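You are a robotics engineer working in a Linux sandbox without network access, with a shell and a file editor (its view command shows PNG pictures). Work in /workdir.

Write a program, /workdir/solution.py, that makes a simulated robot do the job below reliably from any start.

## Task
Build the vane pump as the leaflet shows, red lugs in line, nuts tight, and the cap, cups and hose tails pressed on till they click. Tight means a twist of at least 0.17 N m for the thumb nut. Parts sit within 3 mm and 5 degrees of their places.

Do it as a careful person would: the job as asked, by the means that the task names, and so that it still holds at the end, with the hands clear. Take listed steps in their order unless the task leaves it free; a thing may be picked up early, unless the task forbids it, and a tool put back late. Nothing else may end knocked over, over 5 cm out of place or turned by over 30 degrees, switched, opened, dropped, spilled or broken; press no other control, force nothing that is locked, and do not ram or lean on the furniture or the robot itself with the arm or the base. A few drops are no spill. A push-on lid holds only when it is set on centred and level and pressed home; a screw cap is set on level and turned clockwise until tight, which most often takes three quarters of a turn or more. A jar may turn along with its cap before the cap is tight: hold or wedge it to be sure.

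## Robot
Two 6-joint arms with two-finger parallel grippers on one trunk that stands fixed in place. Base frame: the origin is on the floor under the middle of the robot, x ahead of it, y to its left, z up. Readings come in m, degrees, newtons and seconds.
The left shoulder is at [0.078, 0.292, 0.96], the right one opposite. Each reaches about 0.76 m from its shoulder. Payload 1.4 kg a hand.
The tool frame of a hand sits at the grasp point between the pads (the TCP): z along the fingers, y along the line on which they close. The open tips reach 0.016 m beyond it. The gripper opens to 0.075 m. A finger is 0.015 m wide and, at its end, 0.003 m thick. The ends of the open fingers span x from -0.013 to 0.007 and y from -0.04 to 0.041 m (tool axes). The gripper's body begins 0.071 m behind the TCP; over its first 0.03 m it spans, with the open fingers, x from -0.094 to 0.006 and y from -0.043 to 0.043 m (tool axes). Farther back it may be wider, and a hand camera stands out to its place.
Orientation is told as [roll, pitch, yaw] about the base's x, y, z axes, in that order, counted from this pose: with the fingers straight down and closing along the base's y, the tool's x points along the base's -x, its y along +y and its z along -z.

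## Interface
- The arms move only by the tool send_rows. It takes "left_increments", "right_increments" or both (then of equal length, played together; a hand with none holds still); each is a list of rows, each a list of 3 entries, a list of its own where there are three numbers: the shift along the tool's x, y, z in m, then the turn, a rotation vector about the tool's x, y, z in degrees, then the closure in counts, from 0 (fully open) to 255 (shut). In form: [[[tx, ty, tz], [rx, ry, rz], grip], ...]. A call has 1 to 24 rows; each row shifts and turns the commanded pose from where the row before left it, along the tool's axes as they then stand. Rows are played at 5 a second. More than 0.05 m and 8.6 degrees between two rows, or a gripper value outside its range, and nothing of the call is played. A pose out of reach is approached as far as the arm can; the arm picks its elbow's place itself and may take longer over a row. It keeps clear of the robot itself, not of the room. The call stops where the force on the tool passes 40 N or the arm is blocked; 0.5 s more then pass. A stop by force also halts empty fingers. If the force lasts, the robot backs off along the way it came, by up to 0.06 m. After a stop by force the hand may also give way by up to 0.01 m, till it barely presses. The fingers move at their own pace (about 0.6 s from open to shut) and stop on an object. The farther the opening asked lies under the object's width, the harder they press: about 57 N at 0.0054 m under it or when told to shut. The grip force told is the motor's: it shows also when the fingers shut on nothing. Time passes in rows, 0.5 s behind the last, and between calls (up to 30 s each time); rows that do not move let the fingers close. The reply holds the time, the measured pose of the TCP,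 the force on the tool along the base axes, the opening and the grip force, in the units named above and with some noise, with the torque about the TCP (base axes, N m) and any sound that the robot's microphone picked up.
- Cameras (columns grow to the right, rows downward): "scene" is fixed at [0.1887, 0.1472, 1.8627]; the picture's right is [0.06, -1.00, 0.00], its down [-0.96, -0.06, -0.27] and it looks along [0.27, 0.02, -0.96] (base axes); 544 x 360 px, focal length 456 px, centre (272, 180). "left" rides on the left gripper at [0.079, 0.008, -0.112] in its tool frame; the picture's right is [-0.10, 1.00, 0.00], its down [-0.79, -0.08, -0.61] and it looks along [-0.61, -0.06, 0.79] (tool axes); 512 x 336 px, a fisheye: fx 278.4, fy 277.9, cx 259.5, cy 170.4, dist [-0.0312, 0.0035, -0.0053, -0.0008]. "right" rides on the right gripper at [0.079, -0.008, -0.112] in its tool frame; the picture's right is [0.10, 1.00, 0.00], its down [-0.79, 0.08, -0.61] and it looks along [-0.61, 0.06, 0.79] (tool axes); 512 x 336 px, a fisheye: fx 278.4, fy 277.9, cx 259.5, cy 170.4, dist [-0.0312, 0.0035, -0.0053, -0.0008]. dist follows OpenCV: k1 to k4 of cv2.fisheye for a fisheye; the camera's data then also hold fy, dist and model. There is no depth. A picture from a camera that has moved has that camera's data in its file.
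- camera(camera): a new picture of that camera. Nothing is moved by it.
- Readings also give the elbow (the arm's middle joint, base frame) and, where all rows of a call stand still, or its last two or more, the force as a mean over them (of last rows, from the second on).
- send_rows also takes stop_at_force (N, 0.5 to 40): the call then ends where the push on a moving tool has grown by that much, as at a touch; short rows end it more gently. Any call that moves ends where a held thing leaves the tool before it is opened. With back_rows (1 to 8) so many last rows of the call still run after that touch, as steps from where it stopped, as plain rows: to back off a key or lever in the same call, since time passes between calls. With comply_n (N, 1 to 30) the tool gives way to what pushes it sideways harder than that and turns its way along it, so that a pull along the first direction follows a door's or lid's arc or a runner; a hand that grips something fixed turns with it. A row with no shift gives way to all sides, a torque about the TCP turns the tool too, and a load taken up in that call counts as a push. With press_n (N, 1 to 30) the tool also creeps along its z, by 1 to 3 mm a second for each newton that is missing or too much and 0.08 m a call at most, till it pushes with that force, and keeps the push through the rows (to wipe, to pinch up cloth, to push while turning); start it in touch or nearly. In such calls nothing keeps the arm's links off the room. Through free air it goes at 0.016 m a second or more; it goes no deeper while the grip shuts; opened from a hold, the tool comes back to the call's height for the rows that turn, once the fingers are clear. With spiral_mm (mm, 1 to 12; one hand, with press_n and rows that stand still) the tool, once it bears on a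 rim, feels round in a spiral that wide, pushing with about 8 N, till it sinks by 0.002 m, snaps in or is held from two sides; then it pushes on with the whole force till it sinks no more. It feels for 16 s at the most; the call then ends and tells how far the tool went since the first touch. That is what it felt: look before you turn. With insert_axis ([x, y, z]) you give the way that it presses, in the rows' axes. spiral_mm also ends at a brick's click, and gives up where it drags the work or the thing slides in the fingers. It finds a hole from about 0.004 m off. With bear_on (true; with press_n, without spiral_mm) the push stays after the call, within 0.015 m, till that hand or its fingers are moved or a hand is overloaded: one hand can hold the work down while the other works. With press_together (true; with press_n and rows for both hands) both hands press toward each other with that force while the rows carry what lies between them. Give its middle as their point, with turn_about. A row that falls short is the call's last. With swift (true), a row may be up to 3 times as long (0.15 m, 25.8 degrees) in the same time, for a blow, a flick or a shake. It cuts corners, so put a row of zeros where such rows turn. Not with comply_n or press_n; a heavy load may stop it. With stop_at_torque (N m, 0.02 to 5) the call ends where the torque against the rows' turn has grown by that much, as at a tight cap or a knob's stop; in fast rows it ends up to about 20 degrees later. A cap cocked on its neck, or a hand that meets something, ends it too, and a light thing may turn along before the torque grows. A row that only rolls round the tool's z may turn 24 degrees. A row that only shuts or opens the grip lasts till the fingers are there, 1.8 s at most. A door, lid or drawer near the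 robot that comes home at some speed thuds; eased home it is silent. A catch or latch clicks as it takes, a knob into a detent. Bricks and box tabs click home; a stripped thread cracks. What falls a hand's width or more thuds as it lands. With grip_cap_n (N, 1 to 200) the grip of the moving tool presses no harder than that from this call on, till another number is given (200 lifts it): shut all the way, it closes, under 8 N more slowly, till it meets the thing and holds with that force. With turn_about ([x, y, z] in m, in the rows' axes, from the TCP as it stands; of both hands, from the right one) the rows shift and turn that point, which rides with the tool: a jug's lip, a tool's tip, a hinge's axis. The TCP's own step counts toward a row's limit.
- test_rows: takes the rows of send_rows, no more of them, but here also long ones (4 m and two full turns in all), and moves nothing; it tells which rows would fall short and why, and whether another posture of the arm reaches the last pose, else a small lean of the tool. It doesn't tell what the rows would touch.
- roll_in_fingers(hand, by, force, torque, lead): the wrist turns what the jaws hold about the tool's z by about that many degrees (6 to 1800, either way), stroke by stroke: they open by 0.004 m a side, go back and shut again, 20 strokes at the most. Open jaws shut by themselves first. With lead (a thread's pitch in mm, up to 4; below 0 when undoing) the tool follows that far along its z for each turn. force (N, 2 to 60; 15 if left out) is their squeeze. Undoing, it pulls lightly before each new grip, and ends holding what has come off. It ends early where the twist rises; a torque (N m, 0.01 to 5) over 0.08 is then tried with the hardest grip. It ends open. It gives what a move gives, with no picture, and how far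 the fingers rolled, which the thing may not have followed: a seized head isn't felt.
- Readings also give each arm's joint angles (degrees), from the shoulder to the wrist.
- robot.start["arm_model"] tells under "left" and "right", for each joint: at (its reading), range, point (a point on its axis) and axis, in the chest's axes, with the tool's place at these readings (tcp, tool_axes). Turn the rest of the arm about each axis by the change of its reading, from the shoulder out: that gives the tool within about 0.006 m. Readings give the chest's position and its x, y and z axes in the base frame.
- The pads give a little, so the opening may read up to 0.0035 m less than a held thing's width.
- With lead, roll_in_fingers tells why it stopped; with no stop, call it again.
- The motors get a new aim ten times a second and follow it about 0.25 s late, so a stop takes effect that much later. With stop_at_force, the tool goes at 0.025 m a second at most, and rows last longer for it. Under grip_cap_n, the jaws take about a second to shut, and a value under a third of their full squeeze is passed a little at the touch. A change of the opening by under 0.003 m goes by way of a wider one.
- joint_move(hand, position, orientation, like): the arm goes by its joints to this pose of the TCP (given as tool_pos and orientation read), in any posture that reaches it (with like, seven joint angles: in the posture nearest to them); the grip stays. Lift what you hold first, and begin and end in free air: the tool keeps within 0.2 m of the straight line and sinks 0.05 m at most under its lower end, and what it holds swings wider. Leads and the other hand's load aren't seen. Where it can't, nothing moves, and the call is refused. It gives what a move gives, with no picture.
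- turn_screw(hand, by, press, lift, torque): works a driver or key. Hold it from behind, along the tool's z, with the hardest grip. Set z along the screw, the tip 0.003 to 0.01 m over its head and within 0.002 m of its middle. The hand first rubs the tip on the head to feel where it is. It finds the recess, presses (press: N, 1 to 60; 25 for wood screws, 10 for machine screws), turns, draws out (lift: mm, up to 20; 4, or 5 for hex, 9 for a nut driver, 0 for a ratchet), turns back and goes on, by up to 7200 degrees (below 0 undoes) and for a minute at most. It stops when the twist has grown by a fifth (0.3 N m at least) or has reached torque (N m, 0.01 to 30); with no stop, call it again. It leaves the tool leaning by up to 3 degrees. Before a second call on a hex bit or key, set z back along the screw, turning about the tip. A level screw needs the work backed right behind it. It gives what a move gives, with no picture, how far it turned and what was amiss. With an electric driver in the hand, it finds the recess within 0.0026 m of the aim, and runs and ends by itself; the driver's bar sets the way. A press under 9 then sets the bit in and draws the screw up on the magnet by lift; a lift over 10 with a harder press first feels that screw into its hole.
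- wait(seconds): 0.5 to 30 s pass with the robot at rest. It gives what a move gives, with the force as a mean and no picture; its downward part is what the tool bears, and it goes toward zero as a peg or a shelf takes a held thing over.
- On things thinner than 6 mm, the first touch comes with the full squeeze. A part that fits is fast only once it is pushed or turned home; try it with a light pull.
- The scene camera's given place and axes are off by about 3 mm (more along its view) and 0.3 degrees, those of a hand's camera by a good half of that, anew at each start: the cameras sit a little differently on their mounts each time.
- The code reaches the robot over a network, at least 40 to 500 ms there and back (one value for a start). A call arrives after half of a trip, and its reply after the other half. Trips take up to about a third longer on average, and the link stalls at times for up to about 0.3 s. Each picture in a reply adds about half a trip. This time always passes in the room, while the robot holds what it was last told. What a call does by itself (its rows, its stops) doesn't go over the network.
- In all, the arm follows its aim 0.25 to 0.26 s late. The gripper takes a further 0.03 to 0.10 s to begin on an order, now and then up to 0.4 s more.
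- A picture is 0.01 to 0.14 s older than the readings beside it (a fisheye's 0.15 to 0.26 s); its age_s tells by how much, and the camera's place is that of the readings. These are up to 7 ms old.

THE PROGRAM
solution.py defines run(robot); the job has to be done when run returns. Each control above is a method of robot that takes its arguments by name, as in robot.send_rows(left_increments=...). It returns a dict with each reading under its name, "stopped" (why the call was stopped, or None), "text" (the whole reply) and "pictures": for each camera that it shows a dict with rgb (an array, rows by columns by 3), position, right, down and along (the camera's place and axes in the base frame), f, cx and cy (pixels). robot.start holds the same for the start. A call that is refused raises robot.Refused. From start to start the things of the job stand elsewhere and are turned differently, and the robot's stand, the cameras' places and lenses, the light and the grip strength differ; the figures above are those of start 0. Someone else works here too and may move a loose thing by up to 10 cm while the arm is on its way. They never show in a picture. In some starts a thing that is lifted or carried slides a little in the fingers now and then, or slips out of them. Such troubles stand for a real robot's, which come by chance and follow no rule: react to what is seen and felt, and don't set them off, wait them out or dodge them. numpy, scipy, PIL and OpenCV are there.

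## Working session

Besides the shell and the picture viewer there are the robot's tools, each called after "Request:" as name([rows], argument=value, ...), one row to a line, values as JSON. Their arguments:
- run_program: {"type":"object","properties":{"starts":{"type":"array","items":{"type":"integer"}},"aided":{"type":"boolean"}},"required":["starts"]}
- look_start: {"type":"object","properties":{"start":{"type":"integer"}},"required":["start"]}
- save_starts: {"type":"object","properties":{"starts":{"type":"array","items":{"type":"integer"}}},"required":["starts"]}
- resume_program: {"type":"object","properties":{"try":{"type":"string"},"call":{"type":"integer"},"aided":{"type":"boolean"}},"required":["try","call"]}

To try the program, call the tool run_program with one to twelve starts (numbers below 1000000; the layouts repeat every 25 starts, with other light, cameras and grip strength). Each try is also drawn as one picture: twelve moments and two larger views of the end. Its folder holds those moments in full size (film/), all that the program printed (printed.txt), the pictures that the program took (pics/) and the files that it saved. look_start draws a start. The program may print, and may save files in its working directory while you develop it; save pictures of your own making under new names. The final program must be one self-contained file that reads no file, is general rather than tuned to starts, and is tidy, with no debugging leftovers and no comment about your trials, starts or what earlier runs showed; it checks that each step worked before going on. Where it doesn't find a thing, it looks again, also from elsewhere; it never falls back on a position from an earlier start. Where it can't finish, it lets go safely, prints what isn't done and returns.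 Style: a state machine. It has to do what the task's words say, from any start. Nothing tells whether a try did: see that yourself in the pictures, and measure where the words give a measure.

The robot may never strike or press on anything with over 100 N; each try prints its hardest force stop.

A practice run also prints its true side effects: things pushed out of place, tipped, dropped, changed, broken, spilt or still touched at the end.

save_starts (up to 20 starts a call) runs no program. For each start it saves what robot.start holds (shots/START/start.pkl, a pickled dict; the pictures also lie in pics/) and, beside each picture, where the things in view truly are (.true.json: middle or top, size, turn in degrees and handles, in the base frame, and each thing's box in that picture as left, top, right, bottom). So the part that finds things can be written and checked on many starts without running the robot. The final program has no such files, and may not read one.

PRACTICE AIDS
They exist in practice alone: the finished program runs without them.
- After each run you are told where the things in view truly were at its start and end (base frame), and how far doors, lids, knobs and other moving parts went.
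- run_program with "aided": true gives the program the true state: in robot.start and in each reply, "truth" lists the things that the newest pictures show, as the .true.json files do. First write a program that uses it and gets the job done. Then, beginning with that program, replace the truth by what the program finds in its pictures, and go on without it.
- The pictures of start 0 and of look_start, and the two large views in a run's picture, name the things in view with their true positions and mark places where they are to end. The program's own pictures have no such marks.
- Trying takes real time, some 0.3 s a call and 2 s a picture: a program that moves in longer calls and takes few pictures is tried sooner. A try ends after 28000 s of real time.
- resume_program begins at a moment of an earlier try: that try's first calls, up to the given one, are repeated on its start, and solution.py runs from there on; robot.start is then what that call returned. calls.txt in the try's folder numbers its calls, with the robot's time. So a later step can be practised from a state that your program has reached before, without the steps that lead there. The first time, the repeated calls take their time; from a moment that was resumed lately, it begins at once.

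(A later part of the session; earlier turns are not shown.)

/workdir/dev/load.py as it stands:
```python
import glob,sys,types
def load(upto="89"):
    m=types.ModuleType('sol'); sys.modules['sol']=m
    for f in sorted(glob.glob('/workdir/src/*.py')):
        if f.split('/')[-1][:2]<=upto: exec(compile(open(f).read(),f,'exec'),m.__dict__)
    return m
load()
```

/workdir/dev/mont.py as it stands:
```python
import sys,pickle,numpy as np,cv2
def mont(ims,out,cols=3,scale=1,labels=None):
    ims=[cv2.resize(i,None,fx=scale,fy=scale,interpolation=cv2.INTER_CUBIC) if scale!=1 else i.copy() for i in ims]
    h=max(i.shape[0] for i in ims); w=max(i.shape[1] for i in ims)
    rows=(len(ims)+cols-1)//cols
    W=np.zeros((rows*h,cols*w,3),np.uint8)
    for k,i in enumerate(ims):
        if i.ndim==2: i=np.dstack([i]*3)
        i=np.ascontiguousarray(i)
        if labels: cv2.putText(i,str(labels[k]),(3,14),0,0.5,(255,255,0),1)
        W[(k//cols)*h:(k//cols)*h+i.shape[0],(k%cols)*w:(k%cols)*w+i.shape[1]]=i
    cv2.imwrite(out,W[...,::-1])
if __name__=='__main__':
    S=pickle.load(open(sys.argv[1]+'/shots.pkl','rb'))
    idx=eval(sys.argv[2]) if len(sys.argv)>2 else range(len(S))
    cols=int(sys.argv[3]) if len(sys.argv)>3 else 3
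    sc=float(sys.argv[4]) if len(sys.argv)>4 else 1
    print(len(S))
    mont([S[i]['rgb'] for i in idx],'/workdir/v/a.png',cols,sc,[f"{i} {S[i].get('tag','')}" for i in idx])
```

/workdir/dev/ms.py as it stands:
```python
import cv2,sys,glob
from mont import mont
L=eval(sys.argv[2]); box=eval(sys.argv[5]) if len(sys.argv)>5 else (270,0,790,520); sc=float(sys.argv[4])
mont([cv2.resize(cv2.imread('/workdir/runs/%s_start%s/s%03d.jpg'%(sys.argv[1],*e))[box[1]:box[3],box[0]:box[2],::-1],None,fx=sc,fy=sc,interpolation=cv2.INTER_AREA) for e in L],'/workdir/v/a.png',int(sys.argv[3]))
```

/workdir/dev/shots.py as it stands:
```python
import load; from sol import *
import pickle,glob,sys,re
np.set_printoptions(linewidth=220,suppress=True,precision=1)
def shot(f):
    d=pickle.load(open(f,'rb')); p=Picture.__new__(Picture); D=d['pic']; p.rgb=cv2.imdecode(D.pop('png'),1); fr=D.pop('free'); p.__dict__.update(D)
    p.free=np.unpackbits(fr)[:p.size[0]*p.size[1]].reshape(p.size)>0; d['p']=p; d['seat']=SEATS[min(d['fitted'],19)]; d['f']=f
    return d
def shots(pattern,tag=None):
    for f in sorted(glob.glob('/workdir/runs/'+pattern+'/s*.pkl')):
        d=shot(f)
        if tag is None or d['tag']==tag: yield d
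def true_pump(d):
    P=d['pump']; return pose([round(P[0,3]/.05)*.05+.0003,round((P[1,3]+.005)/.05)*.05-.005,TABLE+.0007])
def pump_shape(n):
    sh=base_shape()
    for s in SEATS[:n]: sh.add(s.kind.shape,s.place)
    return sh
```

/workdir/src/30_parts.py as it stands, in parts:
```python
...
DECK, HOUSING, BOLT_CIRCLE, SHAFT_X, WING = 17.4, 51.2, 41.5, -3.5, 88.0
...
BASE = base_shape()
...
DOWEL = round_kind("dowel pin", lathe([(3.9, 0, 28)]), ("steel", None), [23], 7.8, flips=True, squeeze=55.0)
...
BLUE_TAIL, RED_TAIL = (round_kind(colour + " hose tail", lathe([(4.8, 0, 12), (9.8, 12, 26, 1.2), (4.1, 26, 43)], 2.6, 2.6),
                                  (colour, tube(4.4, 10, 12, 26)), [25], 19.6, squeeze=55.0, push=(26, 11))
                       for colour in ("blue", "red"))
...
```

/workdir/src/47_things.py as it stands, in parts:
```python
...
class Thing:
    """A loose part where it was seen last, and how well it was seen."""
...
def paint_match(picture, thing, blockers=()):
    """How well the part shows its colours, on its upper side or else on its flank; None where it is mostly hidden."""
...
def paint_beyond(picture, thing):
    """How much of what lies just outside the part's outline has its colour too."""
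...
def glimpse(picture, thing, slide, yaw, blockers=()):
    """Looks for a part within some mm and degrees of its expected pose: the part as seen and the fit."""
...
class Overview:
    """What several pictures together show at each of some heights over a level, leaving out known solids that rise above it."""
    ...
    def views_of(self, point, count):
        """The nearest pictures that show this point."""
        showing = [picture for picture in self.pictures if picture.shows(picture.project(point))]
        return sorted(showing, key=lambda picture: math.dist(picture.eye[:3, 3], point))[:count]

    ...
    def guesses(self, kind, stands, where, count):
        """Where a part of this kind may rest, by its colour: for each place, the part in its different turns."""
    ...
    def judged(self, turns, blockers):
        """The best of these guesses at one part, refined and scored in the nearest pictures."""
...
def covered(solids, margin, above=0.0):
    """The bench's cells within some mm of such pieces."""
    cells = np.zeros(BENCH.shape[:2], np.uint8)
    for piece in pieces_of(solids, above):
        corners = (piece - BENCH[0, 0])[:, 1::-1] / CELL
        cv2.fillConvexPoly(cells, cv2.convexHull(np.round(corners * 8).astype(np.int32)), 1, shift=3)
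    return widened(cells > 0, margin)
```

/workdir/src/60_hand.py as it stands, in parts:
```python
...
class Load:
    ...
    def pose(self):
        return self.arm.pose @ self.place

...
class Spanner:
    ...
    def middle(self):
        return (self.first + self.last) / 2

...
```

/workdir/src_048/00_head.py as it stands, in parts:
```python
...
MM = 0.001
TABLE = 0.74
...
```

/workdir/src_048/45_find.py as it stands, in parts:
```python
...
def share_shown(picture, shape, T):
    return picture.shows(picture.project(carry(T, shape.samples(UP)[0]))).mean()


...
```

```bash
cd /workdir/runs; for s in 10 13; do grep -v "settle\|shot " 049_start$s/log.txt | cut -c1-220 | head -52; echo ------; done; grep -h "fallen " 049_start{3,5,8,9,11,15}/log.txt | grep -v shot
```

```text
# SURVEY t 0.0 call 0 cpu 1 rss 91
pump [450.4  92.5   0.1] 20 things
# CHOOSE t 74.5 call 41 cpu 44 rss 206
## 0 blue hose tail right [3.2 0.7 2.5 0. ] [19. 47. 96. -2. 94.  1.] at [ 568.3 -143.   763.1] rest 0 
# APPROACH t 74.5 call 41 cpu 44 rss 206
   hover 0.62 0.69/147 [ 0.   3.9  2.9 -1.7] miss [0.1 0.1 1. ]
# GRASP t 112.2 call 44 cpu 45 rss 206
   at 0.66/109 [-0.  -0.3  0.3  0.1]
   closed 18.2 49.9 [ 0.9 -2.5  0.5]
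   held 0.67/110 [-0.2 -0.4  0.1 -1.6  0.1  0.7] 0.70/108 [-0.4 -2.2  0.1 -1.8  0.1  0.8]
# CARRY t 120.0 call 51 cpu 45 rss 206
   goal lift 0.0 True [2.5 2.5] slide 1.7
# INSERT t 125.2 call 52 cpu 45 rss 206
# RECOVER t 133.5 call 56 cpu 45 rss 206
# SEARCH t 135.8 call 57 cpu 45 rss 206
   pump 0.68/1006 [ 0.2  0.1  0.1  0.1  0.2 -0.3]
   SEARCH 19 of 20 gone [] new []
   truth [('blue hose tail', [571.0, -143.0, 762.0], 0), ('blue hose tail', [572.0, -144.0, 794.0], 0), ('blue hose tail', [410.0, 184.0, 799.0], 1), ('blue hose tail', [433.0, 19.0, 824.0], 1), ('blue hose tail', [433.0
# SEARCH_PUMP t 168.7 call 83 cpu 71 rss 206
   fallen
# CHOOSE t 225.6 call 97 cpu 79 rss 206
   tows
# SEARCH t 225.6 call 97 cpu 79 rss 206
   pump 0.69/1055 [0.2 0.2 0.1 0.1 0.1 0.4]
   SEARCH 19 of 20 gone [] new []
   truth [('blue hose tail', [571.0, -143.0, 762.0], 0), ('blue hose tail', [572.0, -144.0, 794.0], 0), ('blue hose tail', [410.0, 184.0, 799.0], 1), ('blue hose tail', [433.0, 19.0, 824.0], 1), ('blue hose tail', [433.0
# SEARCH_PUMP t 265.2 call 123 cpu 98 rss 206
   fallen
# CHOOSE t 313.0 call 136 cpu 107 rss 206
   tows
# SEARCH t 313.0 call 136 cpu 107 rss 206
   pump 0.82/1051 [-0.  -0.1 -0.1  0.7 -0.2 -0.4]
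   SEARCH 19 of 20 gone [] new []
   truth [('blue hose tail', [571.0, -143.0, 762.0], 0), ('blue hose tail', [572.0, -144.0, 794.0], 0), ('blue hose tail', [410.0, 184.0, 799.0], 1), ('blue hose tail', [433.0, 19.0, 824.0], 1), ('blue hose tail', [433.0
# SEARCH_PUMP t 355.2 call 162 cpu 127 rss 206
   fallen
# CHOOSE t 402.6 call 175 cpu 134 rss 206
   tows
# SEARCH t 402.6 call 175 cpu 135 rss 206
   pump 0.66/1006 [ 0.2  0.1  0.1 -0.5  0.3  0.4]
   SEARCH 19 of 20 gone [] new []
   truth [('blue hose tail', [571.0, -143.0, 762.0], 0), ('blue hose tail', [572.0, -144.0, 794.0], 0), ('blue hose tail', [410.0, 184.0, 799.0], 1), ('blue hose tail', [433.0, 19.0, 824.0], 1), ('blue hose tail', [433.0
# SEARCH_PUMP t 441.4 call 201 cpu 155 rss 206
   fallen
# CHOOSE t 491.1 call 214 cpu 162 rss 206
   tows
# SEARCH t 491.1 call 214 cpu 162 rss 206
   pump 0.68/1056 [0.2 0.1 0.1 0.1 0.1 0.3]
   SEARCH 19 of 20 gone [] new []
   truth [('blue hose tail', [571.0, -143.0, 762.0], 0), ('blue hose tail', [572.0, -144.0, 794.0], 0), ('blue hose tail', [410.0, 184.0, 799.0], 1), ('blue hose tail', [433.0, 19.0, 824.0], 1), ('blue hose tail', [433.0
# SEARCH_PUMP t 529.5 call 240 cpu 180 rss 206
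   fallen
------
# SURVEY t 0.0 call 0 cpu 1 rss 91
pump [451.7  93.6  -0.2] 20 things
# CHOOSE t 71.8 call 41 cpu 41 rss 206
## 0 dowel pin left [3.6 2.1 1.6 0. ] [45. 71. 47. 20. 90. -1.] at [ 516.7 -151.3  753.7] rest 0 
# APPROACH t 71.8 call 41 cpu 41 rss 206
   hover 0.53 0.57/55 [-0.  -4.2  0.6 -1. ] miss [ 2.2 -2.9  5.9]
# GRASP t 105.9 call 43 cpu 41 rss 206
   at 0.19/10 [-0.   0.7 -0.8 -1. ]
   closed 25.9 0.0 [1.2 1.3 2.1]
# CHOOSE t 117.2 call 51 cpu 41 rss 206
## 0 dowel pin left [3.4 1.9 1.6 0. ] [45. 70. 50. 18. 90. -1.] at [ 512.6 -150.7  752.7] rest 0 
# APPROACH t 117.2 call 51 cpu 42 rss 206
   hover 0.50 0.54/49 [ 0.   0.2 -0.4 -0.4] miss [ 0.1 -0.9 -1.4]
# GRASP t 120.3 call 54 cpu 42 rss 206
   at 0.63/12 [ 0.   0.5  0.  -0.2]
   closed 6.7 55.0 [ 2.2 -3.4  4.9]
   held 0.63/30 [ 0.1 -0.1 -0.1 -1.  -0.1 -0.4] 0.63/30 [ 0.1 -0.6 -0.1 -1.1 -0.1 -0.3]
# CARRY t 131.3 call 63 cpu 42 rss 206
   goal lift 0.0 True [1.6 1.6] slide 1.1
# INSERT t 136.3 call 64 cpu 42 rss 206
# RECOVER t 143.5 call 68 cpu 42 rss 206
# SEARCH t 145.8 call 69 cpu 42 rss 206
   pump 0.80/1012 [0.2 0.1 0.  0.1 0.2 0.7]
   SEARCH 19 of 20 gone [] new []
   truth [('dowel pin', [518.0, -151.0, 754.0], 0), ('dowel pin', [518.0, -153.0, 754.0], 1), ('dowel pin', [517.0, -153.0, 784.0], 1), ('dowel pin', [472.0, 126.0, 823.0], 1), ('dowel pin', [427.0, 101.0, 853.0], 1), ('
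# SEARCH_PUMP t 181.4 call 95 cpu 67 rss 206
   fallen 0.33 r1 [500.4 193.   20.7]
# CHOOSE t 233.6 call 108 cpu 76 rss 206
## 0 dowel pin left [13.  10.1  2.9  7.4] [-5. 53. 92. 34. 52. 88.] at [500.4 193.  760.7] rest 1 
# APPROACH t 233.6 call 108 cpu 76 rss 206
   hover 0.09 0.36/56 [-5.2  5.7 -3.6  0.2] miss [0.1 0.9 0.3]
# SEARCH t 247.1 call 110 cpu 77 rss 206
   pump 0.80/1061 [0.2 0.  0.  0.  0.2 0.4]
   SEARCH 19 of 20 gone ['dowel pin(500,192,20)r1/0.33'] new []
   truth [('dowel pin', [518.0, -151.0, 754.0], 0), ('dowel pin', [518.0, -153.0, 754.0], 1), ('dowel pin', [517.0, -153.0, 784.0], 1), ('dowel pin', [472.0, 126.0, 823.0], 1), ('dowel pin', [427.0, 101.0, 853.0], 1), ('
# SEARCH_PUMP t 284.4 call 136 cpu 95 rss 206
   fallen
# CHOOSE t 330.7 call 149 cpu 101 rss 206
## 0 dowel pin right [4.  0.4 3.6 0. ] [ -2.  13. 151.  -8.  75. -25.] at [ 341.8 -283.7  753.8] rest 0 
# APPROACH t 330.7 call 149 cpu 102 rss 206
   hover 0.63 0.67/61 [0.  2.1 0.8 0. ] miss [ 0.4 -1.1  0.9]
# GRASP t 344.2 call 152 cpu 102 rss 206
   at 0.52/61 [ 0.  -0.4 -0.6  1. ]
   closed 6.4 54.8 [ 1.4  1.5 -1.1]
   held 0.85/20 [-0.  -0.1  0.  -1.   0.2 -0.6] 0.86/20 [-0.1 -1.4  0.  -0.9  0.2 -0.6]
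# CARRY t 352.5 call 159 cpu 102 rss 206
   goal lift 2.6 True [4.2 4.2] slide 1.2
# INSERT t 359.9 call 161 cpu 102 rss 206
------
   fallen 0.71 r0 [431.7  21.9  28.3]
   fallen 0.86 r0 [ 426.6 -132.7   30.3]
   fallen 0.70 r0 [484.6  58.2  31.3]
   fallen 0.56 r0 [421.1 113.5  32.1]
   fallen 0.75 r0 [420.7 181.2  21.1]
   fallen 0.46 r0 [426.8  23.5  38.8]
```

```bash
cd /workdir/runs; grep -B7 -A4 "was interrupted\|# RECOVER" 048_start*/log.txt 045_start*/log.txt 041*/log.txt | grep -i "left the\|leaves\|slipped\|no longer\|held thing" | cut -c1-260 | head -20; echo; grep -B9 -A6 "^# RECOVER" 048_start*/log.txt | grep -v "settle\|shot \|pump " | grep "##\|# \|SEARCH\|!!\|>>" | cut -c1-230 | head -70
```

```text
048_start54/log.txt-   !! ['stopped in row 7 (left hand): the held thing left the tool; the commanded pose is now the measured one']
048_start54/log.txt:GRASP was interrupted: stopped in row 7 (left hand): the held thing left the tool; the commanded pose is now the measured one
048_start56/log.txt-   !! ['stopped in row 8 (left hand): the held thing left the tool; the commanded pose is now the measured one']
048_start56/log.txt:CARRY was interrupted: stopped in row 8 (left hand): the held thing left the tool; the commanded pose is now the measured one
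048_start58/log.txt-   !! ['stopped in row 12 (left hand): the held thing left the tool; the commanded pose is now the measured one']
048_start58/log.txt:CARRY was interrupted: stopped in row 12 (left hand): the held thing left the tool; the commanded pose is now the measured one
048_start58/log.txt-   !! ['stopped in row 1 (left hand): the held thing left the tool; the commanded pose is now the measured one']
048_start58/log.txt:RECOVER was interrupted: stopped in row 1 (left hand): the held thing left the tool; the commanded pose is now the measured one
048_start72/log.txt-   !! ['stopped in row 6 (right hand): the held thing left the tool; the commanded pose is now the measured one']
048_start72/log.txt:INSERT was interrupted: stopped in row 6 (right hand): the held thing left the tool; the commanded pose is now the measured one
045_start29/log.txt-   !! ['stopped in row 18 (left hand): the held thing left the tool; the commanded pose is now the measured one']
045_start29/log.txt:CARRY was interrupted: stopped in row 18 (left hand): the held thing left the tool; the commanded pose is now the measured one
041_start8/log.txt-   !! ['time: 776.5', "left joints allow a turn about the tool's z of: [180.0, -60.0]", 'stopped in row 4 (left hand): the held thing left the tool; the commanded pose is now the measured one']

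048_start51/log.txt-# CHOOSE t 542.5 call 284 cpu 69 rss 198
048_start51/log.txt-## 8 end plate left [29.1 14.8  inf  2.7] [-2. 94. 11. 12. 91.  3.] at [793.  330.2 748.4] rest 0 makeshift
048_start51/log.txt-# APPROACH t 542.5 call 284 cpu 70 rss 198
048_start51/log.txt-   !! ['stops so far: 1, the hardest at 40 N', 'stopped in row 18 (left hand): the force on the tool passed its limit at 40 N (the readings are from after the stop); the commanded pose is now the me']
048_start51/log.txt:# RECOVER t 550.3 call 287 cpu 70 rss 198
048_start51/log.txt-# SEARCH t 552.8 call 288 cpu 70 rss 198
048_start51/log.txt-   SEARCH 12 of 12 gone [] new []
048_start51/log.txt-# CHOOSE t 595.5 call 315 cpu 82 rss 198
048_start51/log.txt-## 8 end plate left [34.1 18.1  inf  1. ] [-2. 97.  6. 16. 91.  3.] at [794.9 330.1 748.2] rest 0 makeshift
048_start51/log.txt-# APPROACH t 595.5 call 315 cpu 83 rss 198
048_start51/log.txt-   !! ['stops so far: 2, the hardest at 40 N', 'stopped in row 2 (left hand): the force on the tool passed its limit at 40 N (the readings are from after the stop); the commanded pose is now the mea']
048_start51/log.txt:# RECOVER t 618.2 call 319 cpu 83 rss 198
048_start51/log.txt-# SEARCH t 621.0 call 320 cpu 83 rss 198
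048_start51/log.txt-   SEARCH 12 of 12 gone [] new []
048_start51/log.txt-# CHOOSE t 663.6 call 347 cpu 97 rss 198
048_start51/log.txt-## 8 end plate left [35.2 17.8  inf  3.2] [-2. 94. 10. 13. 91.  3.] at [796.9 326.9 749.1] rest 0 makeshift
048_start51/log.txt-# APPROACH t 663.6 call 347 cpu 98 rss 198
048_start51/log.txt-   !! ['stops so far: 3, the hardest at 40 N', 'stopped in row 4 (left hand): the force on the tool passed its limit at 40 N (the readings are from after the stop); the commanded pose is now the mea']
048_start51/log.txt:# RECOVER t 689.2 call 351 cpu 98 rss 198
048_start51/log.txt-# SEARCH t 691.6 call 352 cpu 98 rss 198
048_start51/log.txt-   SEARCH 12 of 12 gone [] new []
048_start51/log.txt-# CHOOSE t 735.8 call 380 cpu 112 rss 198
048_start51/log.txt-## 8 end plate left [36.  18.6  inf  3.2] [-2. 95.  8. 14. 92.  3.] at [797.3 329.9 749.1] rest 0 makeshift
048_start51/log.txt-# APPROACH t 735.8 call 380 cpu 113 rss 198
048_start51/log.txt-   !! ['stops so far: 4, the hardest at 40 N', 'stopped in row 2 (left hand): the force on the tool passed its limit at 40 N (the readings are from after the stop); the commanded pose is now the mea']
048_start51/log.txt:# RECOVER t 759.6 call 384 cpu 113 rss 198
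048_start51/log.txt-# SEARCH t 762.2 call 385 cpu 113 rss 198
048_start51/log.txt-   SEARCH 12 of 12 gone [] new []
048_start51/log.txt-# CHOOSE t 808.2 call 415 cpu 123 rss 198
048_start51/log.txt-## 8 end plate left [33.6 16.2  inf  3.6] [-2. 92. 15. 10. 92.  3.] at [795.3 330.2 748.7] rest 0 makeshift
048_start51/log.txt-# APPROACH t 808.2 call 415 cpu 123 rss 198
048_start51/log.txt-   !! ['stops so far: 5, the hardest at 40 N', 'stopped in row 4 (left hand): the force on the tool passed its limit at 40 N (the readings are from after the stop); the commanded pose is now the mea']
048_start51/log.txt:# RECOVER t 828.7 call 419 cpu 124 rss 198
048_start51/log.txt-# SEARCH t 831.1 call 420 cpu 124 rss 198
048_start51/log.txt-   SEARCH 12 of 12 gone [] new []
048_start51/log.txt-# CHOOSE t 878.0 call 451 cpu 134 rss 198
048_start51/log.txt-# SEARCH t 878.0 call 451 cpu 135 rss 198
048_start54/log.txt-# GRASP t 157.9 call 87 cpu 27 rss 199
048_start54/log.txt-   !! ['stopped in row 7 (left hand): the held thing left the tool; the commanded pose is now the measured one']
048_start54/log.txt:# RECOVER t 167.2 call 94 cpu 27 rss 199
048_start54/log.txt-# SEARCH t 169.5 call 95 cpu 27 rss 199
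048_start54/log.txt-   SEARCH 18 of 18 gone ['thumb nut(698,-342,15)r0/0.51'] new ['slotted rotor(356,186,13)r0/0.70', 'thumb nut(702,-346,13)r2/0.39']
048_start54/log.txt-# CHOOSE t 202.7 call 121 cpu 55 rss 199
048_start54/log.txt-## 2 slotted rotor left [3.  1.1 1.9 0. ] [ 12.  20. 147. -16.  65. -34.] at [356.4 186.4 753.6] rest 0 
048_start56/log.txt-# CARRY t 163.6 call 96 cpu 27 rss 198
048_start56/log.txt-   !! ['stopped in row 8 (left hand): the held thing left the tool; the commanded pose is now the measured one']
048_start56/log.txt:# RECOVER t 167.0 call 98 cpu 27 rss 198
048_start56/log.txt-# SEARCH t 169.2 call 99 cpu 27 rss 198
048_start56/log.txt-   SEARCH 18 of 18 gone [] new ['slotted rotor(575,420,14)r0/0.71']
048_start56/log.txt-# CHOOSE t 200.6 call 125 cpu 51 rss 198
048_start56/log.txt-## 2 slotted rotor left [1.5 0.4 1.1 0. ] [-12.  53.  78.  22. 103.  31.] at [575.4 420.1 754.5] rest 0 
048_start56/log.txt-   !! []
048_start56/log.txt-   !! ['stops so far: 1, the hardest at 40 N', 'stopped in row 2 (right hand): the force on the tool passed its limit at 40 N (the readings are from after the stop); the commanded pose is now the me']
048_start56/log.txt:# RECOVER t 642.6 call 364 cpu 65 rss 198
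048_start56/log.txt-# SEARCH t 645.0 call 365 cpu 65 rss 198
048_start56/log.txt-   SEARCH 10 of 11 gone [] new []
048_start56/log.txt-# INSPECT t 679.9 call 392 cpu 75 rss 198
048_start58/log.txt-# CARRY t 571.5 call 349 cpu 62 rss 201
048_start58/log.txt-   !! ['stopped in row 12 (left hand): the held thing left the tool; the commanded pose is now the measured one']
048_start58/log.txt:# RECOVER t 575.6 call 351 cpu 62 rss 201
048_start58/log.txt-# SEARCH t 577.8 call 352 cpu 62 rss 201
048_start58/log.txt-   SEARCH 12 of 12 gone [] new ['end plate(493,247,10)r0/0.75']
048_start58/log.txt-# CHOOSE t 607.9 call 378 cpu 72 rss 201
048_start58/log.txt-## 8 end plate left [2.1 1.  1.1 0. ] [  8.  50.  83.  49. 108.  97.] at [493.6 247.4 750.2] rest 0 
048_start58/log.txt-# GRASP t 624.8 call 381 cpu 73 rss 201
048_start58/log.txt:# RECOVER t 632.5 call 388 cpu 73 rss 201
048_start58/log.txt-   !! ['stopped in row 1 (left hand): the held thing left the tool; the commanded pose is now the measured one']
048_start58/log.txt:# RECOVER t 634.3 call 390 cpu 73 rss 201
048_start58/log.txt-# SEARCH t 636.5 call 391 cpu 73 rss 201
048_start58/log.txt-   SEARCH 12 of 12 gone [] new ['end plate(500,248,10)r0/0.70']
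```

```bash
cd /workdir/dev; grep "shot" ../runs/049_start10/log.txt | head -12 | tr '\n' ' '; python ms.py 049 '[(10,3),(10,4),(10,5),(10,6),(13,5),(13,6),(13,7),(13,8)]' 3 0.55
```

```text
     shot 0 hover      shot 1 at      shot 2 held      shot 3 fallen      shot 4 fallen      shot 5 fallen      shot 6 fallen      shot 7 fallen      shot 8 fallen      shot 9 fallen      shot 10 fallen      shot 11 fallen 
```

View /workdir/v/a.png

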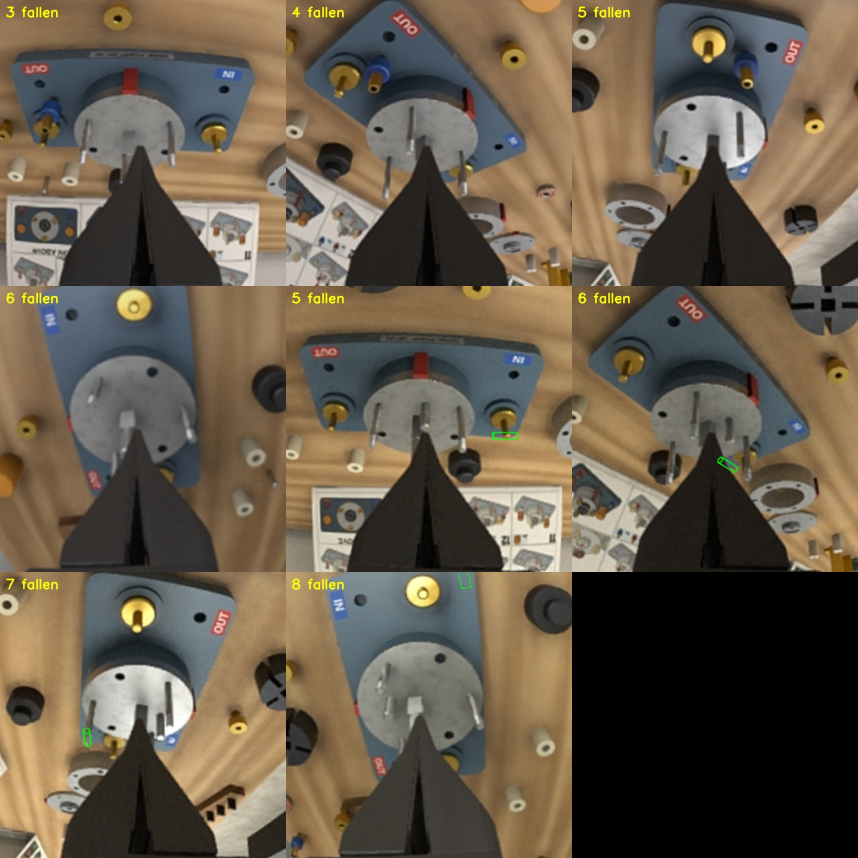

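```bash
cd /workdir/runs; grep -B16 -A12 "INSERT was interrupted" 048_start72/log.txt | grep -v "settle\|shot " | cut -c1-220
```

```text
   closed 18.3 33.4 [ 0.1 -1.1 -0.7]
   held 0.64/107 [ 0.1 -0.5 -0.1 -0.6  0.3 -0. ] 0.66/106 [ 0.2 -2.  -0.1 -0.3  0.3 -0.6]
# CARRY t 1635.3 call 757 cpu 60 rss 198
   goal lift 0.0 True [0.2 0.2] slide 0.6
# INSERT t 1638.8 call 758 cpu 60 rss 198
   pump 0.78/911 [-0.1 -0.1 -0.2 -0.8 -0.6  0.6]
   held 0.61/95 [ 0.1 -0.4 -0.   0.  -0.  -0.1] 0.63/95 [ 0.  -1.7  0.   0.3 -0.1 -0.7]
   way ['0.5@0', '0.8@45', '0.9@-45'] [34. 53. 68. 31. 92.  5.]
     hover [ 1.1 -0.3 -3.6]
   !! ['stopped in row 6 (right hand): the held thing left the tool; the commanded pose is now the measured one']
INSERT was interrupted: stopped in row 6 (right hand): the held thing left the tool; the commanded pose is now the measured one
# RECOVER t 1648.4 call 765 cpu 61 rss 198
# SEARCH t 1650.7 call 766 cpu 61 rss 198
   pump 0.67/1493 [ 0.  -0.1  0.1  0.8  1.2 -0.8]
   SEARCH 1 of 1 gone [] new ['red hose tail(434,-29,8)r2/0.51']
   truth [('red hose tail', [427.0, 21.0, 762.0], 1), ('red hose tail', [427.0, 20.0, 793.0], 1), ('red hose tail', [515.0, 9.0, 802.0], 0), ('red hose tail', [512.0, 5.0, 800.0], 1), ('red hose tail', [511.0, 5.0, 781.0
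# CHOOSE t 1684.8 call 793 cpu 69 rss 198
## 19 red hose tail right [10.6  1.2  inf  1. ] [35. 57. 70. 45. 93. 18.] at [434.4 -29.5 748.8] rest 2 
# APPROACH t 1684.8 call 793 cpu 70 rss 198
   hover 0.60 0.69/146 [-0.8  0.4  1.5 -0.7] miss [-0.1  1.   2.1]
# GRASP t 1699.9 call 796 cpu 71 rss 198
```

```bash
cd /workdir/dev; cat > t3.py <<'EOF'
from shots import *
last=None
for d in shots('049_start10'):
    t=[t for t in d['truth'] if t['name']=='blue hose tail']
    if t and (last is None or math.dist(t[0]['centre'],last)>.002): last=t[0]['centre']; print(d['f'][-8:],d['tag'],d['side'],t[0]['centre'],t[0]['tilt'])
EOF
python t3.py; grep -n "heard\|stopped" ../runs/049_start10/trace.txt | head; grep "SEARCH " ../runs/049_start10/log.txt | cut -c1-200 | grep -v "^#"; grep truth ../runs/049_start10/log.txt | cut -c200-600
```

```text
s000.pkl hover right [0.571, -0.142, 0.761] 0
s002.pkl held right [0.572, -0.144, 0.794] 0
s003.pkl fallen right [0.433, 0.019, 0.779] 0
s041.pkl held left [0.433, 0.019, 0.811] 0
s042.pkl fallen right [0.397, 0.161, 0.768] 90
4142:stopped in row 1 (left hand): the held thing left the tool; the commanded pose is now the measured one
   SEARCH 19 of 20 gone [] new []
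   SEARCH 19 of 20 gone [] new []
   SEARCH 19 of 20 gone [] new []
   SEARCH 19 of 20 gone [] new []
   SEARCH 19 of 20 gone [] new []
   SEARCH 19 of 20 gone [] new []
   SEARCH 19 of 20 gone [] new []
ue hose tail', [433.0, 19.0, 803.0], 0), ('blue hose tail', [433.0, 19.0, 779.0], 0)]
ue hose tail', [433.0, 19.0, 803.0], 0), ('blue hose tail', [433.0, 19.0, 779.0], 0)]
ue hose tail', [433.0, 19.0, 803.0], 0), ('blue hose tail', [433.0, 19.0, 779.0], 0)]
ue hose tail', [433.0, 19.0, 803.0], 0), ('blue hose tail', [433.0, 19.0, 779.0], 0)]
ue hose tail', [433.0, 19.0, 803.0], 0), ('blue hose tail', [433.0, 19.0, 779.0], 0)]
ue hose tail', [433.0, 19.0, 803.0], 0), ('blue hose tail', [433.0, 19.0, 779.0], 0)]
 hose tail', [433.0, 19.0, 780.0], 0), ('blue hose tail', [433.0, 19.0, 811.0], 0), ('blue hose tail', [410.0, 166.0, 768.0], 90), ('blue hose tail', [397.0, 161.0, 768.0], 90)]
```

```bash
cd /workdir/runs; grep -v "settle" 049_start10/log.txt | cut -c1-200 | grep -B22 -A22 "shot 41 " | grep -v "fallen$\|truth"; cd ../dev; cat > t4.py <<'EOF'
from shots import *
import time
def test(run,ids,kind,truth):
    ds=[shot('/workdir/runs/%s/s%03d.pkl'%(run,i)) for i in ids]; ps=[d['p'] for d in ds]; P=ds[0]['pump']; solids=[(BASE,P)]
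    for level in (DECK,HOUSING):
        face=covered(solids,0,level-2)&~covered(solids,1,level+2); t0=time.time()
        O=Overview(ps,solids,level)
        for turns in O.guesses(kind,[],face*1.0,8):
            th=O.judged(turns,solids); 
            if th.score>.2 or math.dist(turns[0].middle[:2],truth)<.012: print(run,level,'guess d %.0f rest %d -> %.2f d %.0f'%(math.dist(turns[0].middle[:2],truth)*1e3,th.rest,th.score,math.dist(th.middle[:2],truth)*1e3))
        th=Thing(kind,pose([*truth,TABLE+level*MM]))
        print('  truth',level,['%.2f/%.2f/%.2f/%.2f'%(share_shown(p,*th.solid),glimpse(p,th,3,6,solids)[1].support,paint_match(p,th,solids) or -1,paint_beyond(p,th)) for p in O.views_of(th.middle,8)],'%.1fs'%(time.time()-t0))
test('049_start10',range(3,9),BLUE_TAIL,(.433,.019))
test('049_start13',range(5,11),DOWEL,(.427,.100))
EOF
python t4.py
```

```text
# SEARCH t 576.8 call 253 cpu 190 rss 206
   pump 0.82/1058 [ 0.  -0.1 -0.   0.3  0.3 -0.3]
   SEARCH 19 of 20 gone [] new []
# SEARCH_PUMP t 619.5 call 279 cpu 225 rss 206
   fallen 0.39 r0 [434.2  16.1  39.4]
# CHOOSE t 678.9 call 292 cpu 237 rss 206
## 0 blue hose tail left [2.2 2.1 0.1 0. ] [ 38.  51.  74.  43.  85. -18.] at [434.2  16.1 779.4] rest 0 
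# APPROACH t 678.9 call 292 cpu 237 rss 206
   hover 0.47 0.58/127 [ 0.  -3.1 -0.4 -0.3] miss [ 0.9 -1.1  3. ]
     shot 39 hover
# GRASP t 694.4 call 294 cpu 237 rss 206
   at 0.54/128 [ 0.   0.   0.1 -0.2]
     shot 40 at
   closed 18.5 50.5 [0.2 1.  2.2]
   held 0.57/97 [ 0.1  0.1 -0.   0.3 -0.  -0.2] 0.58/97 [ 0.1  0.1 -0.   0.4  0.  -0.4]
     shot 41 held
# CARRY t 702.6 call 301 cpu 238 rss 206
   goal lift 0.6 True [0.1 0.1] slide 0.3
# RECOVER t 708.5 call 302 cpu 238 rss 206
   !! ['stopped in row 1 (left hand): the held thing left the tool; the commanded pose is now the measured one']
RECOVER was interrupted: stopped in row 1 (left hand): the held thing left the tool; the commanded pose is now the measured one
# RECOVER t 710.2 call 304 cpu 238 rss 206
# SEARCH t 712.5 call 305 cpu 238 rss 206
   pump 0.65/1005 [0.2 0.2 0.1 0.2 0.6 0.7]
   SEARCH 19 of 20 gone [] new []
# SEARCH_PUMP t 744.7 call 331 cpu 269 rss 206
# CHOOSE t 801.7 call 344 cpu 278 rss 206
   tows
# SEARCH t 801.7 call 344 cpu 278 rss 206
# FINISH t 801.7 call 344 cpu 278 rss 206
049_start10 17.4 guess d 14 rest 0 -> 0.26 d 3
049_start10 17.4 guess d 5 rest 2 -> 0.13 d 9
  truth 17.4 ['1.00/0.71/0.76/0.35', '1.00/0.65/0.73/0.53', '1.00/0.68/0.60/0.35', '1.00/0.65/0.60/0.35', '1.00/0.61/0.71/0.26'] 5.6s
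  truth 51.2 ['1.00/0.38/0.45/0.44', '1.00/0.23/0.17/0.23', '1.00/0.22/0.24/0.29', '1.00/0.33/0.12/0.16', '1.00/0.23/0.00/0.08'] 2.0s
049_start13 17.4 guess d 121 rest 1 -> 0.33 d 118
049_start13 17.4 guess d 106 rest 1 -> 0.21 d 104
  truth 17.4 ['1.00/0.00/-1.00/0.88', '1.00/0.00/-1.00/0.87', '1.00/0.00/-1.00/0.82', '1.00/0.00/-1.00/0.74', '1.00/0.00/-1.00/0.81', '1.00/0.00/-1.00/0.78'] 2.5s
  truth 51.2 ['1.00/0.63/0.87/0.89', '1.00/0.44/0.86/0.87', '0.78/0.57/0.81/0.80', '0.85/0.82/0.87/0.74', '1.00/0.41/0.85/0.87', '1.00/0.81/0.81/0.78'] 3.5s
```

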